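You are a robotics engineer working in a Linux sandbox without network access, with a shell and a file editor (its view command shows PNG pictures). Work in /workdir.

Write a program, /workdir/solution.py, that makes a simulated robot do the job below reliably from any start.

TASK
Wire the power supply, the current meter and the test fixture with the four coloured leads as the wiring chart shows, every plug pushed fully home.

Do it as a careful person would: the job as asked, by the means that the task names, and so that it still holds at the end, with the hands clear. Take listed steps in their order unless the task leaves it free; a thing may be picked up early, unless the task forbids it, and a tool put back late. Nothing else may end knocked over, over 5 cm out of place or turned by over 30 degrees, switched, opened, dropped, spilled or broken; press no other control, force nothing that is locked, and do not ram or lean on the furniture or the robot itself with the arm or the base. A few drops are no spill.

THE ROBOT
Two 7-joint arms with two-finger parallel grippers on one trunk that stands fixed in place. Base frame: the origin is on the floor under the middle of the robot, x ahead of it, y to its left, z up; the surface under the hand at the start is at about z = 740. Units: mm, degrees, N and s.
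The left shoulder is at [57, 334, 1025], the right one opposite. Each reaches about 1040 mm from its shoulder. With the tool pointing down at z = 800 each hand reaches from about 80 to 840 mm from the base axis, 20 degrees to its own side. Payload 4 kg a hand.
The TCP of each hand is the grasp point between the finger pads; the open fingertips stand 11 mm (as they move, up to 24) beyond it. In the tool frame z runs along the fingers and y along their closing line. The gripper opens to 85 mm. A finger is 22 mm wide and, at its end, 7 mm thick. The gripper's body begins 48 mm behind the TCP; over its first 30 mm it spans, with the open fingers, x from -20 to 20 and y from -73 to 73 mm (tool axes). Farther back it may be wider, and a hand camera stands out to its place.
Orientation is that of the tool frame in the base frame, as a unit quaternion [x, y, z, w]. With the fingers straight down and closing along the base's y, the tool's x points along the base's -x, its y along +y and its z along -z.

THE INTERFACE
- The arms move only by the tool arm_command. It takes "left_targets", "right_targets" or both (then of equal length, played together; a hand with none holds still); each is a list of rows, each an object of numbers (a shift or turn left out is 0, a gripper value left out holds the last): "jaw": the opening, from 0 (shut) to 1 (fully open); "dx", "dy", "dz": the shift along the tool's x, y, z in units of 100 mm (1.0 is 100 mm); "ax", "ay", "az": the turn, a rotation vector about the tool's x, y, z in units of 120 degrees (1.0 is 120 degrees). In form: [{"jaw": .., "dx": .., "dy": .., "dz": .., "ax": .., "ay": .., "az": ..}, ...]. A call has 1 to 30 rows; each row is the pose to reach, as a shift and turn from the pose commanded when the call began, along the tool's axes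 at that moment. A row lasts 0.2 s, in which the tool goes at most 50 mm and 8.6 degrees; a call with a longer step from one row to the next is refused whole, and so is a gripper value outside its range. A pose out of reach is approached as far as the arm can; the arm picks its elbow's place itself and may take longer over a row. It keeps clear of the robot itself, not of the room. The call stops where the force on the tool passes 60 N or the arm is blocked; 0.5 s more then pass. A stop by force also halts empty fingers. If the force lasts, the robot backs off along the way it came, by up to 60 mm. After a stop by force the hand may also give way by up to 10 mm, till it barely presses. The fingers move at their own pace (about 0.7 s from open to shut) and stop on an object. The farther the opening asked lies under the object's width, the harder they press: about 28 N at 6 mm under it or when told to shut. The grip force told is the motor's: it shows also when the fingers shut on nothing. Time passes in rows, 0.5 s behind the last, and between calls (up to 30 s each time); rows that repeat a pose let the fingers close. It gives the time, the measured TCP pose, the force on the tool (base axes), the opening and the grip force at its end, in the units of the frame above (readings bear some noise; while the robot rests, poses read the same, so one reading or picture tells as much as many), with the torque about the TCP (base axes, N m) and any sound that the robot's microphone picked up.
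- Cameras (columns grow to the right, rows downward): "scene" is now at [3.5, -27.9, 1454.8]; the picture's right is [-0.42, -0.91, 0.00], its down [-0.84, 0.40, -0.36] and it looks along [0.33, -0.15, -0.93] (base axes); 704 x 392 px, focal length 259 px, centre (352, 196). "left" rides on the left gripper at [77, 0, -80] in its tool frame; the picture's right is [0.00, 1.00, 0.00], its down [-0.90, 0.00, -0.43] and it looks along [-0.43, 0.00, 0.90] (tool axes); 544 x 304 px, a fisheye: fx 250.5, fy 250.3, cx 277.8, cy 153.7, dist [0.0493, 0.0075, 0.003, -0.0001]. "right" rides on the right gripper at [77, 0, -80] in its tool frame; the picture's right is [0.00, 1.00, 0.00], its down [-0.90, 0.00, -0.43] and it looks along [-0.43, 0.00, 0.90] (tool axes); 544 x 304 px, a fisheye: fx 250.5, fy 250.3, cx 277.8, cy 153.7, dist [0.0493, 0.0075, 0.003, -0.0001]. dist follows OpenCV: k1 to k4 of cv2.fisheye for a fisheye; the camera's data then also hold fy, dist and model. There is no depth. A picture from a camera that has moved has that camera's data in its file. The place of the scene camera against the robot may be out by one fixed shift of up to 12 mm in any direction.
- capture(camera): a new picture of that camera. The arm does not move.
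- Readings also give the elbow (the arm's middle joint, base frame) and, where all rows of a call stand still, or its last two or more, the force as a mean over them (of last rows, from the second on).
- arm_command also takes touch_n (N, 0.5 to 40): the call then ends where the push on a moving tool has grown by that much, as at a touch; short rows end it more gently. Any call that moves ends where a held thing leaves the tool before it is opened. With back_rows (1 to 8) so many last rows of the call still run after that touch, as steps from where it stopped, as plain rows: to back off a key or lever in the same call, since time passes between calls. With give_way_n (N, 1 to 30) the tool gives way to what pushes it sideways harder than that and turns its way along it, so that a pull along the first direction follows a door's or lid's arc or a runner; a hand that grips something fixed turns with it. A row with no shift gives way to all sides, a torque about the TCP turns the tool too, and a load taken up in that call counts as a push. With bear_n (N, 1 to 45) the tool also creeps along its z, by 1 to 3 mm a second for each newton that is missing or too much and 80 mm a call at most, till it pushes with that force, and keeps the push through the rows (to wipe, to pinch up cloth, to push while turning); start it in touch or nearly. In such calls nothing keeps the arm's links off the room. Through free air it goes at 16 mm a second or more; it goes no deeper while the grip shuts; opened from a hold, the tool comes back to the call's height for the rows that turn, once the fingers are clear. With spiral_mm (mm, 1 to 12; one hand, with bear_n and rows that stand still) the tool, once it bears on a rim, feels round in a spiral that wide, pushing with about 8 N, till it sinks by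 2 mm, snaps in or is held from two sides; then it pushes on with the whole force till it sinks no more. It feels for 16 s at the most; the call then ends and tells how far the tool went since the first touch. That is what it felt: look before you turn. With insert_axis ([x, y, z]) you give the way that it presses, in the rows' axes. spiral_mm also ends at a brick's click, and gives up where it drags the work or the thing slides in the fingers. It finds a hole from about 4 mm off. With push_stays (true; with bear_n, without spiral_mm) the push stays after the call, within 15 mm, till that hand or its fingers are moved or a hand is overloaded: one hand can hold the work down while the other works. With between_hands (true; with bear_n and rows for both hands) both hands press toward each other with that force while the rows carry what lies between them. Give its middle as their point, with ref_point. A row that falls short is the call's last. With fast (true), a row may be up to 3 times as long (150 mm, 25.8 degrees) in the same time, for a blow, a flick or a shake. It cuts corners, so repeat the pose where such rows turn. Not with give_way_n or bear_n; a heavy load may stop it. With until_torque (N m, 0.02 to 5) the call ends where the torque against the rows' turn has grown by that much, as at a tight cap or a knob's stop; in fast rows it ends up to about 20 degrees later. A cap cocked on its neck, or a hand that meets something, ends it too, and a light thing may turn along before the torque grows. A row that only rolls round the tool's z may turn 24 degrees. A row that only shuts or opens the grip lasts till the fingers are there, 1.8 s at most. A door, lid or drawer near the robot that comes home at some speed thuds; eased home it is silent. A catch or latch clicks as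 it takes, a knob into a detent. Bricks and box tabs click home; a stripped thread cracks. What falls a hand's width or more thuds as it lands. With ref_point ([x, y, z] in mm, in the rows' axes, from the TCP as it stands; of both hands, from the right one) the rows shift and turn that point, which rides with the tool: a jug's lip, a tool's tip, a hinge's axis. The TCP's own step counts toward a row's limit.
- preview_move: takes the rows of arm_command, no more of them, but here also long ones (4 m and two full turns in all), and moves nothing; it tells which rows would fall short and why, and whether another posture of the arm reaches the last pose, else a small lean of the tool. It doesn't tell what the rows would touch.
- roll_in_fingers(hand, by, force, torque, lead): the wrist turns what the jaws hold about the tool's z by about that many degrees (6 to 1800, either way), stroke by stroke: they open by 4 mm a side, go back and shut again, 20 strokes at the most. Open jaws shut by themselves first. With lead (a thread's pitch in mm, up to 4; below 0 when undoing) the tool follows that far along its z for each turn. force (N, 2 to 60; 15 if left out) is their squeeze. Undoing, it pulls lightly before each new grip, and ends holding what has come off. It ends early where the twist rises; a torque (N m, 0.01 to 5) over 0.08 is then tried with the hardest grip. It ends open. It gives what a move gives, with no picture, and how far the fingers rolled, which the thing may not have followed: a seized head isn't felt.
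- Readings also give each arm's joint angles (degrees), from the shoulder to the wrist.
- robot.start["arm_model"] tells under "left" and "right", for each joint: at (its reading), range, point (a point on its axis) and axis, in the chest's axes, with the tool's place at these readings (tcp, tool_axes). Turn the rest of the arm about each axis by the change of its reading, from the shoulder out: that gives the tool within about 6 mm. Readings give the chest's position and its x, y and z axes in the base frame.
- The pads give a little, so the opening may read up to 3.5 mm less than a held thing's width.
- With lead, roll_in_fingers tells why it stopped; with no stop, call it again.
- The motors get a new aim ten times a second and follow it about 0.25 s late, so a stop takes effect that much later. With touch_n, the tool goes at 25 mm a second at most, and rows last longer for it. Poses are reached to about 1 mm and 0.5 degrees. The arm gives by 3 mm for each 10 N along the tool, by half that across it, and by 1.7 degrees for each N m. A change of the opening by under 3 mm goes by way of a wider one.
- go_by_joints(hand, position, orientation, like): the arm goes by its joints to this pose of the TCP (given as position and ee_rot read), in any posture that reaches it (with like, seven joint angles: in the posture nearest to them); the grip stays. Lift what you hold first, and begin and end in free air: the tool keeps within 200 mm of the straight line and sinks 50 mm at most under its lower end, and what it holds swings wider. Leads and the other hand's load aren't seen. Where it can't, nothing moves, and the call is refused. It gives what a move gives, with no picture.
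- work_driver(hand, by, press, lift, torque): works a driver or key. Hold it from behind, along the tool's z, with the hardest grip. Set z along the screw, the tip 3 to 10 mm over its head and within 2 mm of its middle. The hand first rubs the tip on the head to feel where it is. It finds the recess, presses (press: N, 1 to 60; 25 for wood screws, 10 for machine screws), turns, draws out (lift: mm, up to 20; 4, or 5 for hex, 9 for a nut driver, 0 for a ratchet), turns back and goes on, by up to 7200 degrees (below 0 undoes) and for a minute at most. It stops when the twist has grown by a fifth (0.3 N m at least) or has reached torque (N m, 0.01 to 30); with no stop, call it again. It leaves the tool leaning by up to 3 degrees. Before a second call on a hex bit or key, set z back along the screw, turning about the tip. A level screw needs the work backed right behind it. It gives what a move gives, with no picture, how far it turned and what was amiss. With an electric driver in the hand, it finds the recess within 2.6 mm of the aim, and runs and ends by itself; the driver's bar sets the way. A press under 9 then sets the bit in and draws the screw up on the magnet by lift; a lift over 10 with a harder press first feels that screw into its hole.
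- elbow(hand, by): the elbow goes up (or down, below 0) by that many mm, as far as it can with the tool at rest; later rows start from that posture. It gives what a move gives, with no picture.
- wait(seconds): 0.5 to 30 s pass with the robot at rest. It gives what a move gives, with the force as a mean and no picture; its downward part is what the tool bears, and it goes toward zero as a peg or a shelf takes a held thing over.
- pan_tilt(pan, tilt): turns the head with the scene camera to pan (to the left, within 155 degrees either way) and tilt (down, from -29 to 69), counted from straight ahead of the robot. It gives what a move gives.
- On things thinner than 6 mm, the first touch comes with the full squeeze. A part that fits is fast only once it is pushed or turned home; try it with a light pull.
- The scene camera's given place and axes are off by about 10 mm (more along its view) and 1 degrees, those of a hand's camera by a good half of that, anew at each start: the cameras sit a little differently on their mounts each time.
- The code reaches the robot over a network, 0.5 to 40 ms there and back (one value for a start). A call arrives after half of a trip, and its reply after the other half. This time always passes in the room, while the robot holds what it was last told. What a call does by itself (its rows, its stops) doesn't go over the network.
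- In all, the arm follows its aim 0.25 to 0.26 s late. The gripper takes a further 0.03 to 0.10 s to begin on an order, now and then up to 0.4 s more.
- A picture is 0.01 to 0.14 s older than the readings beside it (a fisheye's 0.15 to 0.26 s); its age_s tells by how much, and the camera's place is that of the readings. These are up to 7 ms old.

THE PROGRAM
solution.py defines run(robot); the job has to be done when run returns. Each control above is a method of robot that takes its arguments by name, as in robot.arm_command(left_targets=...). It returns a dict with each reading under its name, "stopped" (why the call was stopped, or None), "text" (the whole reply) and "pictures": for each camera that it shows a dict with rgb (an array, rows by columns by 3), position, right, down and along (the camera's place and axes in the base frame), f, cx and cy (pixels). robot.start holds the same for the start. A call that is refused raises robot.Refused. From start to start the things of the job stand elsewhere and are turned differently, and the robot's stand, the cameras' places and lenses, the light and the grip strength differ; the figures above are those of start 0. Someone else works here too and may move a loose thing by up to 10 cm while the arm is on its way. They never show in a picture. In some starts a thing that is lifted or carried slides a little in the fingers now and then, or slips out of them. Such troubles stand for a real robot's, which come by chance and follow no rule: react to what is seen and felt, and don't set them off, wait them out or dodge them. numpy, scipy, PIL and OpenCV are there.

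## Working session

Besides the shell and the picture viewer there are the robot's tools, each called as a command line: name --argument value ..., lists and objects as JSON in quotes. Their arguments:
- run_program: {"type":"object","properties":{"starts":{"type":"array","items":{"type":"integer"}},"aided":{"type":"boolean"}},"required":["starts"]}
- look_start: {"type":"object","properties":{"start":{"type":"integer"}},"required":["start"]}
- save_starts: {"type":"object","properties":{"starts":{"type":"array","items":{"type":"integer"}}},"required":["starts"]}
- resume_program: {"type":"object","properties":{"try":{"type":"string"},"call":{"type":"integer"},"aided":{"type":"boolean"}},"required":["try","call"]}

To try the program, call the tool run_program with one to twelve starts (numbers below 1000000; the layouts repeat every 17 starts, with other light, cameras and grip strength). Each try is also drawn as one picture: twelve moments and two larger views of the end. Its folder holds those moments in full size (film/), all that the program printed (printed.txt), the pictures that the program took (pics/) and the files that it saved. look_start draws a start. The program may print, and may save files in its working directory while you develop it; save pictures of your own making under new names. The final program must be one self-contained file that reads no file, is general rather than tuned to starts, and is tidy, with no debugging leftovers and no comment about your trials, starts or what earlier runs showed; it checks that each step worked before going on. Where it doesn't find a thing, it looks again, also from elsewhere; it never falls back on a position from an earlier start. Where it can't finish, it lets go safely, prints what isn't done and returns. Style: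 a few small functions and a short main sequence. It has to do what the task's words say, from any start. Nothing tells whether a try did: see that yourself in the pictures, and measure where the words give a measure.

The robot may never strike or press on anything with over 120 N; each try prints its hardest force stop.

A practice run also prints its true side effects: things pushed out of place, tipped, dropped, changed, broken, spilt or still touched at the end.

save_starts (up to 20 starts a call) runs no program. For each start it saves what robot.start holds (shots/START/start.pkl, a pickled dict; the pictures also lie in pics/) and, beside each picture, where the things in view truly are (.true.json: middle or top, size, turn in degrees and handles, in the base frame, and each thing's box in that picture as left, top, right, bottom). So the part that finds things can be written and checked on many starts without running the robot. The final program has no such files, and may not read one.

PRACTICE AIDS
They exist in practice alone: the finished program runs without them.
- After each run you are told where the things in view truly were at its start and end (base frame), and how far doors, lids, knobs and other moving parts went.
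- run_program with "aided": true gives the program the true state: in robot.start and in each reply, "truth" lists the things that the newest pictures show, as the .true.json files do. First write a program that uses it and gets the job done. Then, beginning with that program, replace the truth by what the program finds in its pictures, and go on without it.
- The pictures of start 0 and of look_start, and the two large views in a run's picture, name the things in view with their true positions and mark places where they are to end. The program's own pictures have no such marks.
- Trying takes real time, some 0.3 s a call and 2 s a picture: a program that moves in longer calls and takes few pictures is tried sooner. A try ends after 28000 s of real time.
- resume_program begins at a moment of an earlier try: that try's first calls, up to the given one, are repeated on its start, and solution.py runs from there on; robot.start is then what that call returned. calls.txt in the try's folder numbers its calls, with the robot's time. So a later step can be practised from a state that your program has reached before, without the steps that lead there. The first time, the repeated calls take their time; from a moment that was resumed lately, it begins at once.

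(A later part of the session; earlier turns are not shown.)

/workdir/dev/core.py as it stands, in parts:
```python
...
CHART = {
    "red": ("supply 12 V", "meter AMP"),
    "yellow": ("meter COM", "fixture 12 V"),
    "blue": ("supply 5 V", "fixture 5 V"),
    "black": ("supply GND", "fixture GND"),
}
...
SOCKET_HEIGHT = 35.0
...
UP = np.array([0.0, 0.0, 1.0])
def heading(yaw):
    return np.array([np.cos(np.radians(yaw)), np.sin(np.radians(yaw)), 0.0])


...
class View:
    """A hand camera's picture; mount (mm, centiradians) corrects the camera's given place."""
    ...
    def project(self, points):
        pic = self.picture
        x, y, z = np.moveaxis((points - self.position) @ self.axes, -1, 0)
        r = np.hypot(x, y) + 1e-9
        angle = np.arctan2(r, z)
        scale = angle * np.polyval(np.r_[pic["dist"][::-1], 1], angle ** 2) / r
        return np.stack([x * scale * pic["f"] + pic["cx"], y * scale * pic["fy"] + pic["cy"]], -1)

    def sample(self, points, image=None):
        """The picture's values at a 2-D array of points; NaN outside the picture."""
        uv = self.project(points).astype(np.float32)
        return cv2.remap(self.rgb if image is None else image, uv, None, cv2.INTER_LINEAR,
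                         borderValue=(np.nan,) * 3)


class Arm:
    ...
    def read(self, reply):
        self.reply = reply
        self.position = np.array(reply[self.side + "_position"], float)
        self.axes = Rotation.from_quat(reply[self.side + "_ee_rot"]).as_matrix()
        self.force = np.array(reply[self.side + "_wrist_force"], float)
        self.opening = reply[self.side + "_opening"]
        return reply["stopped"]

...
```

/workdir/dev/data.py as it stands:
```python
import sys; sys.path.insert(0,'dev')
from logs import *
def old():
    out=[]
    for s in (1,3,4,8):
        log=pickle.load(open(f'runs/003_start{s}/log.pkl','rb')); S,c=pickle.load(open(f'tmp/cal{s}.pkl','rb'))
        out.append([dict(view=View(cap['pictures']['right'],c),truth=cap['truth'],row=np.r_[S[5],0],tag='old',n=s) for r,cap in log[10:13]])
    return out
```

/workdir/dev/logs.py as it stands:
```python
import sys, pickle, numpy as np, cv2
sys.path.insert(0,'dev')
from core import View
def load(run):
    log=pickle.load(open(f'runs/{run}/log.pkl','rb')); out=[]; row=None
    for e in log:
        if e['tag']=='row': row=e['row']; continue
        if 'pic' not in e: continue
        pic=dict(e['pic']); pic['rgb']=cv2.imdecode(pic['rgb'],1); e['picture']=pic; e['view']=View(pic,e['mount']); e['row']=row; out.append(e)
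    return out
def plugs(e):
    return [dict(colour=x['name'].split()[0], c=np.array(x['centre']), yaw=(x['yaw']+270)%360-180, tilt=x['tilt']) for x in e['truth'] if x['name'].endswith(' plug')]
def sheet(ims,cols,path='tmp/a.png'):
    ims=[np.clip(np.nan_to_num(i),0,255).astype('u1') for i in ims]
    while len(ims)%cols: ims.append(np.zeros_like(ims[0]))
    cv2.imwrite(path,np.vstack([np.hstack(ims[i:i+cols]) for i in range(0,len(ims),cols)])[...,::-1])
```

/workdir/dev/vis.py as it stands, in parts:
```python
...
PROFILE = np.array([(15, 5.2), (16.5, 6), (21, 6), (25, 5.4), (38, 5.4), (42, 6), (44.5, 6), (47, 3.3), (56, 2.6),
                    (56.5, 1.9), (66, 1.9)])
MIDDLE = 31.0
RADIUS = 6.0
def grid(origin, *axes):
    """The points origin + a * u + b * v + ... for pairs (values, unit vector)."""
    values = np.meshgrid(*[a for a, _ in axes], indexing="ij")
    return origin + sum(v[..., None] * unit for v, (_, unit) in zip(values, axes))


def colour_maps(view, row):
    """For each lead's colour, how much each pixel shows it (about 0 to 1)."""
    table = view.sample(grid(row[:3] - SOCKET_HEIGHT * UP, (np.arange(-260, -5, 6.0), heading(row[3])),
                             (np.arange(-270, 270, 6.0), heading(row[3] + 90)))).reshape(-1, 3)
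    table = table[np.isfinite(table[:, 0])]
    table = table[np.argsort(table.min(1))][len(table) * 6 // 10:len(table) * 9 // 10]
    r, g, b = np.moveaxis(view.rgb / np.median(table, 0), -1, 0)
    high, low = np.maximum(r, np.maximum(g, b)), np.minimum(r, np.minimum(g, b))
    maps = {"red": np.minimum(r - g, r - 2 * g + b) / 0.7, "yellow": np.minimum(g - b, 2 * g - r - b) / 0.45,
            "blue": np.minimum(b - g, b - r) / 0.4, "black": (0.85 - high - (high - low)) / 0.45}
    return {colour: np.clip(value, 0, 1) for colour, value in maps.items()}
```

View /workdir/tmp/a.png

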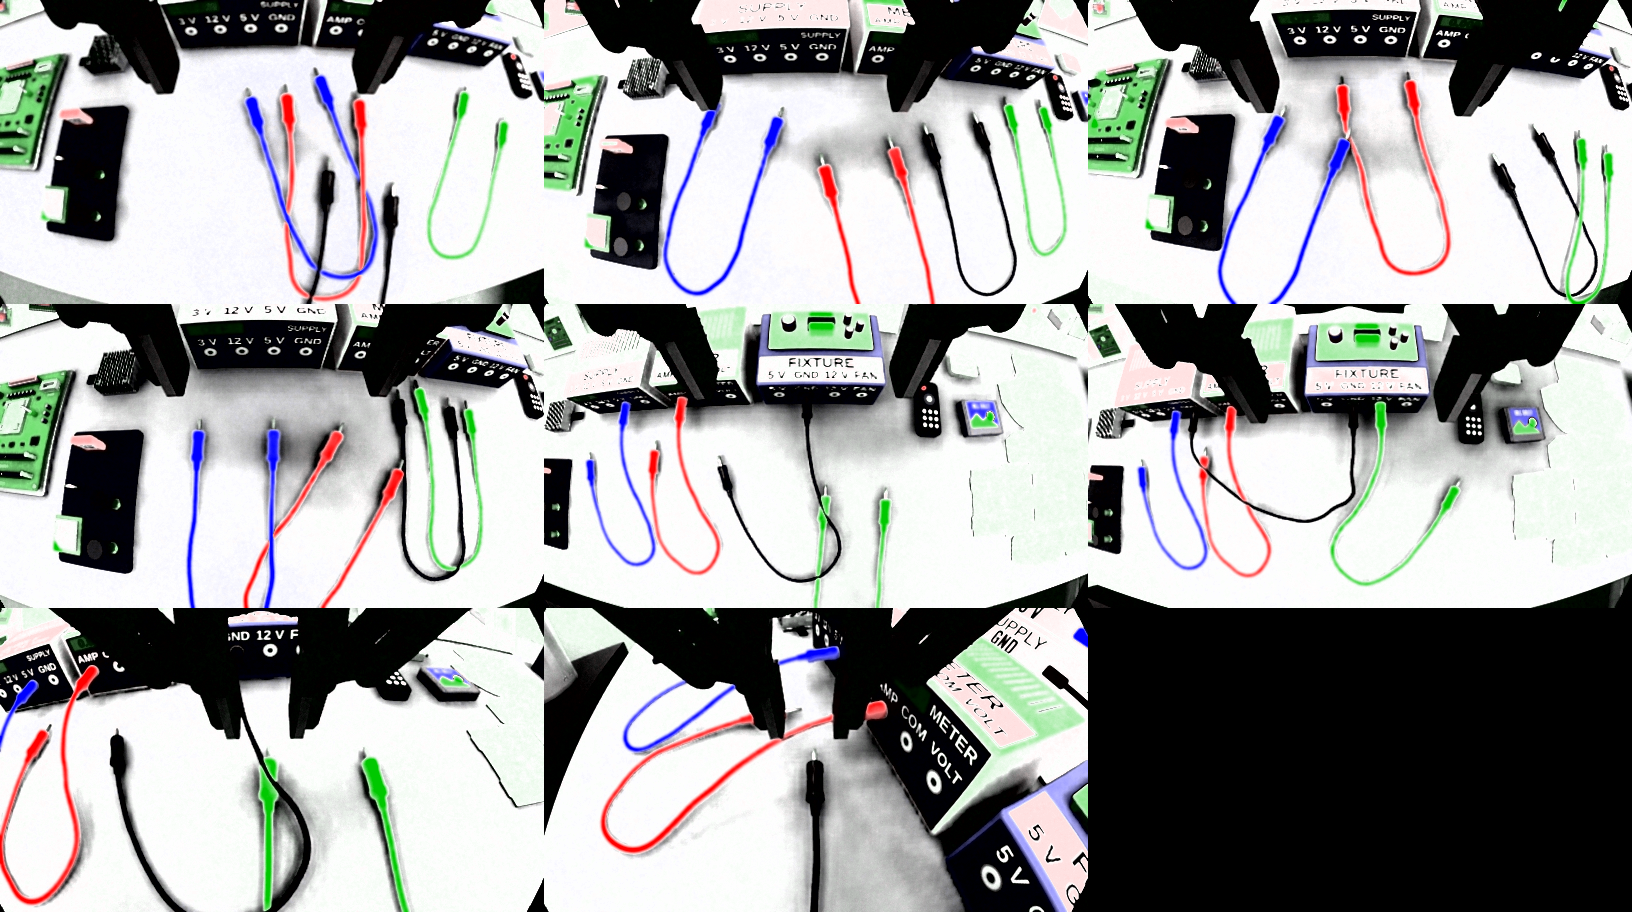

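```bash
cd /workdir; python3 - <<'EOF'
s=open('dev/vis.py').read()
s=s.replace('(0.85 - high - (high - low)) / 0.45','(0.72 - high - (high - low)) / 0.37')
s+='''

class Plug:
    """A plug by its colour, the middle of its body and the way that its pin points."""

    def __init__(self, colour, middle, yaw, pitch=0.0, score=0.0):
        self.colour, self.middle, self.yaw, self.pitch, self.score = colour, middle, (yaw + 180) % 360 - 180, pitch, score
        self.across = heading(yaw + 90)
        self.axis = heading(yaw) * np.cos(np.radians(pitch)) + UP * np.sin(np.radians(pitch))

    def at(self, back):
        """The point of the axis that lies so far behind the pin's tip."""
        return self.middle + (MIDDLE - back) * self.axis

    def changed(self, change):
        """Shifted (ahead, left, up) and turned (yaw, pitch)."""
        shift = change[0] * self.axis + change[1] * self.across + change[2] * np.cross(self.axis, self.across)
        return Plug(self.colour, self.middle + shift, self.yaw + change[3], self.pitch + change[4])


def outline(back, side, slant=0.0):
    """A plug's silhouette (0 to 1) on a grid; slant is the cotangent of the view's angle to its axis."""
    stations = np.arange(PROFILE[0, 0], PROFILE[-1, 0], 0.5)
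    radius = np.interp(stations, *PROFILE.T)
    offset = (back[:, None] - stations) / np.maximum(radius * np.abs(slant), 0.6)
    width = (radius * np.sqrt(np.clip(1 - offset ** 2, 0, 1))).max(1)
    return np.float32(np.abs(side) < width[:, None])


def plug_kernels(pitch):
    """For each heading, a filter that answers to a plug's body with the cable behind it."""
    x, y = np.meshgrid(*[np.arange(-26, 27) * pitch] * 2, indexing="ij")
    kernels = {}
    for yaw in range(-180, 180, 10):
        ahead, side = x * heading(yaw)[0] + y * heading(yaw)[1], np.abs(y * heading(yaw)[0] - x * heading(yaw)[1])
        parts = ((0.45, (np.abs(ahead) < 15) & (side < 2.5)), (0.45, (np.abs(ahead) < 14) & (side > 2.5) & (side < 5.5)),
                 (0.1, (ahead < -17) & (ahead > -32) & (side < 2)),
                 (-0.7, (np.abs(ahead) < 15) & (side > 9) & (side < 14)),
                 (-0.2, (ahead > 19) & (ahead < 32) & (side < 6)),
                 (-0.2, (ahead < -20) & (ahead > -30) & (side > 5) & (side < 10)))
        kernels[yaw] = np.float32(sum(weight * part / part.sum() for weight, part in parts))
    return kernels


def plug_guesses(views, row, colour, height=RADIUS):
    """Places in front of the instruments that look like a plug of this colour, the best first."""
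    pitch = 1.5
    points = grid(row[:3] + (height - SOCKET_HEIGHT) * UP, (np.arange(-300, 30, pitch), heading(row[3])),
                  (np.arange(-400, 380, pitch), heading(row[3] + 90)))
    seen = np.stack([view.sample(points, view.maps[colour]) for view in views])
    seen = np.nansum(seen, 0) / np.maximum(np.isfinite(seen).sum(0), 1).astype(np.float32)
    scores = np.stack([cv2.filter2D(seen, -1, kernel) for kernel in KERNELS.values()])
    best = scores.max(0)
    best[-int(35 / pitch):] = 0
    peaks = np.argwhere((best == ndimage.maximum_filter(best, 9)) & (best > 0.35))
    peaks = sorted(map(tuple, peaks), key=lambda peak: -best[peak])
    return [Plug(colour, points[p], row[3] + list(KERNELS)[scores[:, p[0], p[1]].argmax()], 0, best[p]) for p in peaks]


def fit_plug(views, plug, spread, held=False):
    """Lays the plug's outline on the pictures. spread: how far each of its five freedoms may go."""
    back, side = np.arange(4, 60, 0.5), np.arange(-10, 10.1, 0.5)

    def pictured(view, pose):
        across = np.cross(pose.axis, pose.middle - view.position)
        points = grid(pose.at(0), (-back, pose.axis), (side, across / np.linalg.norm(across)))
        return view.sample(points, view.maps[pose.colour])

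    def model(view, pose):
        sight = pose.at(0) - np.outer(np.arange(PROFILE[0, 0], PROFILE[-1, 0], 0.5), pose.axis) - view.position
        shape = outline(back, side, sight @ pose.axis / np.linalg.norm(np.cross(sight, pose.axis), axis=1))
        blur = 2 * np.linalg.norm(pose.middle - view.position) / view.picture["f"]
        weight = np.ones_like(shape)
        weight[(shape == 0) & (np.abs(side) < 3) & (back[:, None] < 20)] = pose.colour != "black"
        if held:
            weight[(np.abs(side) > 4.5) & (back[:, None] < 49)] = pose.colour != "black"
        return cv2.GaussianBlur(shape, (0, 0), 0.8 * blur), weight / blur

    change, steps = np.zeros(5), np.diag([0.4, 0.4, 0.4, 1.0, 1.0])
    for _ in range(12):
        shapes, weights = map(np.array, zip(*[model(view, plug.changed(change)) for view in views]))
        seen = lambda at: np.array([pictured(view, plug.changed(at)) for view in views])
        now = seen(change)
        error = now - shapes
        slopes = np.stack([(seen(change + step) - now) / step.sum() for step in steps], -1)
        weights = weights / np.sqrt(1 + (error / 0.4) ** 2)
        a, b = np.nan_to_num(slopes * weights[..., None]).reshape(-1, 5), np.nan_to_num(error * weights).ravel()
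        prior = (1.0 / np.array(spread)) ** 2
        step = np.linalg.solve(a.T @ a + np.diag(prior), -a.T @ b - prior * change)
        change += np.clip(step, -3, 3)
        if np.abs(step).max() < 0.05:
            break
    fitted = plug.changed(change)
    good = np.isfinite(now) & (np.nan_to_num(weights) > 0)
    fitted.score = np.corrcoef(now[good], shapes[good])[0, 1] if good.sum() > 500 and now[good].std() > 0.02 else 0.0
    return fitted


KERNELS = plug_kernels(1.5)
'''
open('dev/vis.py','w').write(s)
EOF
cat > dev/t1.py <<'EOF'
import sys,time; sys.path.insert(0,'dev')
from data import *
from vis import *
np.set_printoptions(precision=1,suppress=True,linewidth=200)
L=load('005_start15')
sv=[e for e in L if e['tag']=='survey']
sets=[o[1:] for o in old()]+[sv[i:i+2] for i in range(0,len(sv),2)]
for es in sets:
    row=es[0]['row']; views=[e['view'] for e in es]; t=time.time()
    for v in views: v.maps=colour_maps(v,row)
    T=plugs(es[0])+plugs(es[1]); out=[]
    for c in CHART:
        for g in plug_guesses(views,row,c)[:4]:
            f=fit_plug(views,g,(10,10,3,20,5))
            q=min([p for p in T if p['colour']==c],key=lambda p:np.linalg.norm(p['c']-f.at(23.5)))
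            d=f.at(23.5)-q['c']
            out.append(f"{c[:3]} {g.score:.2f}/{f.score:.2f} "+(f"{d} {(f.yaw-q['yaw']+180)%360-180:.0f} {f.pitch:.0f}" if np.linalg.norm(d)<12 else f"FALSE{(f.middle-row[:3]).round()}"))
    print(es[0]['n'],'%.1fs'%(time.time()-t),' | '.join(out))
EOF
python3 dev/t1.py
```

```text
1 4.9s red 0.86/0.98 [-0.9 -1.1  0. ] -0 0 | red 0.86/0.98 [ 0.1 -0.4  0.1] 0 -1 | red 0.38/0.63 FALSE[-150.   13.  -30.] | red 0.36/0.63 FALSE[-213.   15.  -30.] | yel 0.89/0.99 [ 0.8 -0.9 -0.7] -0 -0 | yel 0.86/0.99 [ 0.2 -0.8 -1. ] -1 -1 | yel 0.67/0.77 FALSE[ -17. -397.  -29.] | blu 0.85/0.99 [-0.5 -1.1  0.4] 0 2 | blu 0.84/0.98 [-0.6 -0.7  0.2] 0 1 | blu 0.45/0.66 FALSE[-240.    7.  -31.] | blu 0.45/0.63 FALSE[-235.    5.  -31.] | bla 0.77/0.89 [-0.3  0.3 -3.1] 0 -1 | bla 0.74/0.77 FALSE[-227.  356.  -29.] | bla 0.71/0.68 FALSE[ -38. -303.  -29.] | bla 0.70/0.89 [ 0.   1.5 -5.8] 2 -3
3 4.2s red 0.84/0.99 [-0.7  0.5 -0.6] 0 1 | red 0.80/0.99 [-0.7  0.8 -0.7] 0 0 | yel 0.87/0.99 [-0.7  1.1 -0.7] -1 0 | yel 0.60/0.79 [-1.3 -0.8 -2.2] -5 -2 | yel 0.52/0.59 FALSE[ -19. -397.  -29.] | blu 0.82/0.99 [-1.3  1.1 -0.5] -1 1 | blu 0.71/0.89 [-2.7  1.9 -1.6] -0 -0 | blu 0.44/0.56 FALSE[-219.  261.  -29.] | blu 0.43/0.58 FALSE[-243.  246.  -29.] | bla 0.76/0.86 [-1.   0.3 -1.8] -0 2 | bla 0.74/0.46 FALSE[-299. -289.  -29.] | bla 0.71/0.86 [-1.3  1.7 -1.7] 0 2 | bla 0.62/0.60 FALSE[ -39. -305.  -29.]
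4 4.7s red 0.85/0.99 [-1.6 -0.2 -0.2] -0 0 | red 0.83/0.98 [-1.9 -0.8 -0.2] -0 0 | red 0.37/0.61 FALSE[-229.  100.  -32.] | red 0.37/0.56 FALSE[-242.   82.  -32.] | yel 0.87/0.99 [-1.8 -0.5 -0.7] 0 1 | yel 0.83/0.99 [-1.3  0.1 -1. ] -1 1 | yel 0.65/0.75 FALSE[ -19. -397.  -29.] | yel 0.43/0.65 FALSE[-296. -123.  -29.] | blu 0.89/0.99 [-2.3 -0.2  0.5] -0 2 | blu 0.83/0.99 [-2.6  0.   0.5] -0 1 | blu 0.49/0.60 FALSE[-274.  266.  -28.] | blu 0.45/0.58 FALSE[-248.  271.  -28.] | bla 0.78/0.90 [-1.5  0.  -2.5] 2 2 | bla 0.78/0.91 [-1.6  0.1 -4. ] 2 -0 | bla 0.74/0.80 FALSE[ -30. -357.  -29.] | bla 0.67/0.88 FALSE[ -10. -355.  -29.]
8 4.4s red 0.85/0.99 [-0.7 -0.1  0. ] -1 1 | red 0.82/0.98 [-1.4 -0.2  0.2] -0 1 | red 0.37/0.71 FALSE[-264.   84.  -32.] | red 0.36/0.65 FALSE[-247.  155.  -32.] | yel 0.88/0.99 [-0.4 -0.9  0.1] -0 -0 | yel 0.84/0.99 [-0.5 -0.3 -0.1] 0 1 | yel 0.65/0.76 FALSE[ -19. -398.  -29.] | blu 0.87/0.99 [-1.3 -0.4  0.5] -1 1 | blu 0.87/0.99 [-1.1 -0.5  0.2] 0 1 | blu 0.50/0.62 FALSE[-234.  133.  -29.] | blu 0.50/0.62 FALSE[-266.  142.  -27.] | bla 0.73/0.47 FALSE[-299. -242.  -29.] | bla 0.70/0.76 FALSE[-228.  358.  -31.] | bla 0.69/0.84 [-1.3  0.  -0.3] 1 5 | bla 0.69/0.79 FALSE[ -30. -357.  -28.]
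41 2.5s red 0.86/0.99 [-0.4 -1.1  0.6] -0 0 | red 0.84/0.99 [-0.2 -0.5  0.3] -0 0 | yel 0.83/0.99 [-0.5 -1.3 -0.6] -0 0 | yel 0.80/0.98 [-0.1 -1.3 -1. ] -0 0 | yel 0.57/0.69 FALSE[ -21. -393.  -27.] | blu 0.89/0.99 [-0.9 -0.8  1. ] -0 1 | blu 0.86/0.99 [-1.4 -1.4  1.2] -0 1 | blu 0.41/0.69 FALSE[  -3. -388.  -27.] | blu 0.39/0.68 FALSE[-274.  128.  -30.] | bla 0.80/0.92 [-0.9 -0.9 -2. ] 1 1 | bla 0.80/0.95 [-0.3 -0.7 -2.8] 1 0 | bla 0.71/0.73 FALSE[-85. 358. -28.] | bla 0.67/0.68 FALSE[ -37. -303.  -29.]
83 2.7s red 0.87/0.99 [-0.5 -1.1  0.5] 0 0 | red 0.85/0.99 [-0.4 -0.6  0.1] -0 1 | yel 0.84/0.99 [-0.5 -1.4 -0.9] -0 1 | yel 0.81/0.99 [-0.  -1.6 -1.6] -1 -0 | yel 0.58/0.70 FALSE[ -21. -394.  -27.] | blu 0.84/0.99 [-1.6 -1.9  1.6] 1 1 | blu 0.45/0.65 FALSE[-197.   85.  -29.] | blu 0.44/0.64 FALSE[-191.   84.  -28.] | blu 0.43/0.54 FALSE[ -4. 130. -27.] | bla 0.81/0.93 [-0.9 -0.7 -2.5] 1 0 | bla 0.78/0.94 [-0.5 -0.6 -3.2] 2 0 | bla 0.70/0.70 FALSE[-85. 357. -27.] | bla 0.68/0.68 FALSE[ -38. -302.  -30.]
129 3.2s red 0.89/0.99 [-1.2 -1.   1.2] 0 1 | red 0.42/0.53 FALSE[ -5.  52. -28.] | red 0.37/0.61 FALSE[-126.   87.  -29.] | red 0.36/0.58 FALSE[-182.  -14.  -30.] | yel 0.85/0.99 [-0.3 -1.3 -0.6] -0 1 | yel 0.81/0.99 [ 0.1 -1.5 -1.5] -1 -0 | yel 0.58/0.70 FALSE[ -21. -393.  -27.] | blu 0.85/0.99 [-1.7 -2.   1.9] 1 1 | blu 0.45/0.65 FALSE[-197.   85.  -29.] | blu 0.44/0.62 FALSE[-187.   84.  -27.] | blu 0.43/0.54 FALSE[ -4. 130. -27.] | bla 0.83/0.94 [-0.9 -0.8 -2.2] 1 0 | bla 0.79/0.94 [-0.2 -0.6 -2.8] 1 0 | bla 0.71/0.67 FALSE[-85. 356. -27.] | bla 0.70/0.68 FALSE[ -37. -303.  -30.]
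172 3.0s red 0.89/0.99 [-1.3 -0.7  0.8] 0 1 | red 0.41/0.53 FALSE[ -5.  52. -28.] | red 0.36/0.59 FALSE[-184.  -14.  -28.] | red 0.35/0.59 FALSE[-125.   87.  -29.] | yel 0.81/0.99 [-0.3 -1.5 -1.2] -1 0 | yel 0.61/0.91 [-1.1 -2.  -2. ] -2 -1 | yel 0.58/0.71 FALSE[ -21. -394.  -27.] | blu 0.84/0.99 [-1.5 -1.6  1.4] 1 1 | blu 0.44/0.65 FALSE[-197.   85.  -29.] | blu 0.44/0.58 FALSE[-176.   87.  -30.] | blu 0.43/0.55 FALSE[ -4. 130. -27.] | bla 0.85/0.93 [-0.6 -1.5 -2.2] 2 -1 | bla 0.68/0.67 FALSE[-85. 357. -27.] | bla 0.68/0.68 FALSE[ -37. -303.  -30.] | bla 0.66/0.89 FALSE[  -6. -356.  -29.]
219 2.7s red 0.87/0.99 [-2.8 -0.9  1.4] 0 1 | red 0.44/0.53 FALSE[ -6.  24. -28.] | red 0.42/0.54 FALSE[ -7.  52. -28.] | red 0.37/0.64 FALSE[-184.  -14.  -27.] | yel 0.79/0.99 [-1.1 -0.6 -1.2] -1 -0 | yel 0.44/0.69 FALSE[ -22. -394.  -28.] | yel 0.43/0.56 FALSE[  -6. -167.  -28.] | yel 0.37/0.52 FALSE[  -5. -194.  -29.] | blu 0.83/0.99 [-3.  -1.7  1.8] 1 1 | blu 0.46/0.54 FALSE[ -7. 130. -27.] | blu 0.41/0.66 FALSE[-197.   85.  -28.] | blu 0.41/0.64 FALSE[-192.   84.  -28.] | bla 0.88/0.97 [-1.8 -3.   2.5] 1 3 | bla 0.66/0.70 FALSE[-88. 359. -28.] | bla 0.63/0.67 FALSE[ -40. -303.  -29.] | bla 0.52/0.62 FALSE[-228.  291.  -28.]
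266 2.9s red 0.76/0.95 [-3.1 -0.8  0.6] -0 0 | red 0.45/0.53 FALSE[ -6.  25. -28.] | red 0.43/0.53 FALSE[ -7.  51. -28.] | red 0.36/0.63 FALSE[-183.  -13.  -29.] | yel 0.79/0.99 [-0.9 -1.5 -2.1] -1 -1 | yel 0.45/0.70 FALSE[ -22. -395.  -28.] | yel 0.44/0.55 FALSE[  -6. -167.  -28.] | yel 0.36/0.51 FALSE[  -5. -194.  -30.] | blu 0.84/0.99 [-3.1 -1.6  1.5] 1 1 | blu 0.46/0.54 FALSE[ -7. 130. -27.] | blu 0.42/0.63 FALSE[-184.   85.  -27.] | blu 0.41/0.50 FALSE[ -7. 157. -28.] | bla 0.66/0.70 FALSE[-87. 359. -28.] | bla 0.65/0.67 FALSE[ -39. -304.  -30.] | bla 0.50/0.61 FALSE[-227.  291.  -28.] | bla 0.48/0.53 FALSE[-85. 290. -28.]
309 2.7s red 0.72/0.92 [-2.4 -1.6  3.1] 1 1 | red 0.45/0.53 FALSE[ -6.  25. -28.] | red 0.43/0.54 FALSE[ -8.  52. -28.] | red 0.37/0.60 FALSE[-210.   92.  -30.] | yel 0.80/0.99 [-1.1 -0.9 -1.4] -1 -0 | yel 0.45/0.69 FALSE[ -22. -394.  -28.] | yel 0.44/0.55 FALSE[  -6. -167.  -28.] | yel 0.37/0.51 FALSE[  -5. -194.  -29.] | blu 0.85/0.99 [-2.3 -1.1  2. ] 1 1 | blu 0.46/0.53 FALSE[ -6. 130. -27.] | blu 0.42/0.74 FALSE[-190.   84.  -29.] | blu 0.41/0.51 FALSE[ -6. 157. -28.] | bla 0.66/0.66 FALSE[-88. 359. -28.] | bla 0.63/0.68 FALSE[ -40. -302.  -29.] | bla 0.59/0.69 FALSE[ -41. -292.  -26.] | bla 0.50/0.60 FALSE[-227.  290.  -28.]
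347 2.8s red 0.45/0.54 FALSE[ -8. 167. -28.] | red 0.45/0.53 FALSE[ -6.  24. -28.] | red 0.43/0.53 FALSE[ -7.  51. -28.] | red 0.39/0.62 FALSE[-197.   78.  -29.] | yel 0.80/0.99 [-1.  -1.  -1.2] -1 -0 | yel 0.45/0.69 FALSE[ -22. -394.  -28.] | yel 0.44/0.55 FALSE[  -6. -168.  -28.] | yel 0.37/0.51 FALSE[  -6. -194.  -29.] | blu 0.86/0.99 [-2.6 -1.5  1.5] 1 1 | blu 0.46/0.54 FALSE[ -7. 130. -27.] | blu 0.41/0.49 FALSE[ -7. 156. -28.] | blu 0.40/0.74 FALSE[-176.   86.  -28.] | bla 0.67/0.67 FALSE[-88. 359. -29.] | bla 0.64/0.66 FALSE[ -40. -305.  -29.] | bla 0.59/0.69 FALSE[ -41. -292.  -26.] | bla 0.48/0.60 FALSE[-227.  290.  -28.]
387 3.0s red 0.45/0.53 FALSE[ -6.  25. -28.] | red 0.45/0.54 FALSE[ -8. 168. -28.] | red 0.43/0.53 FALSE[ -7.  51. -28.] | red 0.38/0.50 FALSE[ -8. 194. -29.] | yel 0.45/0.69 FALSE[ -22. -395.  -28.] | yel 0.44/0.55 FALSE[  -6. -167.  -28.] | yel 0.37/0.51 FALSE[  -5. -194.  -29.] | blu 0.86/0.99 [-2.8 -1.4  1.9] 1 1 | blu 0.46/0.53 FALSE[ -7. 130. -27.] | blu 0.40/0.75 FALSE[-176.   86.  -28.] | blu 0.40/0.50 FALSE[ -7. 156. -28.] | bla 0.66/0.69 FALSE[-88. 359. -28.] | bla 0.63/0.66 FALSE[ -40. -304.  -29.] | bla 0.50/0.60 FALSE[-228.  290.  -28.] | bla 0.48/0.54 FALSE[-84. 290. -29.]
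430 3.1s red 0.41/0.55 FALSE[ -6. 167. -28.] | red 0.41/0.52 FALSE[ -5.  52. -28.] | red 0.38/0.51 FALSE[ -6. 195. -28.] | red 0.36/0.53 FALSE[ -3.  24. -29.] | yel 0.57/0.70 FALSE[ -21. -393.  -27.] | yel 0.46/0.55 FALSE[ -8.  14. -28.] | yel 0.42/0.56 FALSE[  -3. -167.  -28.] | yel 0.41/0.55 FALSE[ -6. -14. -30.] | blu 0.43/0.55 FALSE[ -4. 130. -27.] | blu 0.41/0.54 FALSE[ -4. -92. -28.] | blu 0.41/0.69 FALSE[  -3. -388.  -27.] | blu 0.40/0.52 FALSE[  -3. -120.  -29.] | bla 0.69/0.67 FALSE[-85. 357. -28.] | bla 0.69/0.68 FALSE[ -37. -303.  -30.] | bla 0.64/0.89 FALSE[  -6. -355.  -29.] | bla 0.63/0.84 FALSE[ -26. -357.  -29.]
```

```bash
cd /workdir; cat > dev/t2.py <<'EOF'
import sys,time,json; sys.path.insert(0,'dev')
from data import *
from vis import *
np.set_printoptions(precision=2,suppress=True,linewidth=200)
rows=[]; ims=[]
for s in range(17):
    d=pickle.load(open(f'shots/{s}/start.pkl','rb'))
    for c in ('left','right'):
        v=View(d['pictures'][c],np.zeros(6))
        T=plugs(dict(truth=json.load(open(f'shots/{s}/pics/000_{c}.true.json'))['things']))
        for p in T:
            uv=v.project(p['c'])
            if p['colour']=='black' and 40<uv[0]<500 and 40<uv[1]<190:
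                x,y=uv.astype(int); im=v.rgb[y-40:y+25,x-30:x+30]
                tab=np.percentile(im.reshape(-1,3),70,axis=0); n=im/tab; h=2*n.max(2)-n.min(2)
                rows.append((s,c,tab.round(),np.percentile(h,[1,3,5]),np.median(h[:12].min(1)).round(2)))
                ims.append(cv2.resize(im,None,fx=3,fy=3,interpolation=cv2.INTER_NEAREST)); break
for r in rows: print(*r)
sheet(ims,8)
EOF
python3 dev/t2.py
```

```text
0 left [137. 139. 130.] [0.19 0.24 0.32] 0.24
0 right [157. 160. 152.] [0.25 0.34 0.46] 0.25
1 left [119. 125. 132.] [0.32 0.48 0.63] 0.45
1 right [130. 129. 133.] [0.35 0.5  0.57] 0.46
2 left [171. 164. 161.] [0.25 0.37 0.56] 0.26
2 right [168. 166. 167.] [0.3  0.45 0.7 ] 0.4
3 left [219. 227. 231.] [0.25 0.38 0.5 ] 0.29
3 right [219. 232. 236.] [0.32 0.47 0.67] 0.41
4 left [166. 169. 176.] [0.33 0.45 0.52] 0.52
4 right [171. 179. 187.] [0.28 0.41 0.61] 0.34
5 left [153. 154. 153.] [0.21 0.36 0.51] 0.41
5 right [153. 154. 152.] [0.21 0.25 0.32] 0.35
6 left [178. 177. 176.] [0.27 0.43 0.6 ] 0.31
6 right [156. 155. 154.] [0.33 0.48 0.65] 0.47
7 left [171. 174. 174.] [0.24 0.36 0.45] 0.31
7 right [184. 179. 176.] [0.35 0.48 0.67] 0.42
8 left [155. 166. 167.] [0.26 0.39 0.56] 0.34
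8 right [158. 167. 172.] [0.31 0.43 0.55] 0.37
9 left [146. 152. 160.] [0.2  0.32 0.46] 0.25
9 right [134. 142. 152.] [0.34 0.43 0.49] 0.33
10 left [169. 170. 162.] [0.23 0.35 0.44] 0.31
10 right [155. 155. 146.] [0.28 0.42 0.62] 0.34
12 left [153. 151. 150.] [0.23 0.32 0.41] 0.2
13 left [208. 211. 198.] [0.28 0.41 0.48] 0.44
13 right [200. 193. 175.] [0.26 0.36 0.5 ] 0.28
14 left [132. 136. 141.] [0.26 0.43 0.53] 0.45
14 right [137. 147. 154.] [0.35 0.45 0.54] 0.47
15 left [157. 166. 167.] [0.25 0.4  0.51] 0.38
15 right [156. 175. 184.] [0.31 0.44 0.57] 0.39
16 left [152. 158. 167.] [0.33 0.44 0.61] 0.39
16 right [132. 142. 151.] [0.31 0.48 0.64] 0.44
```

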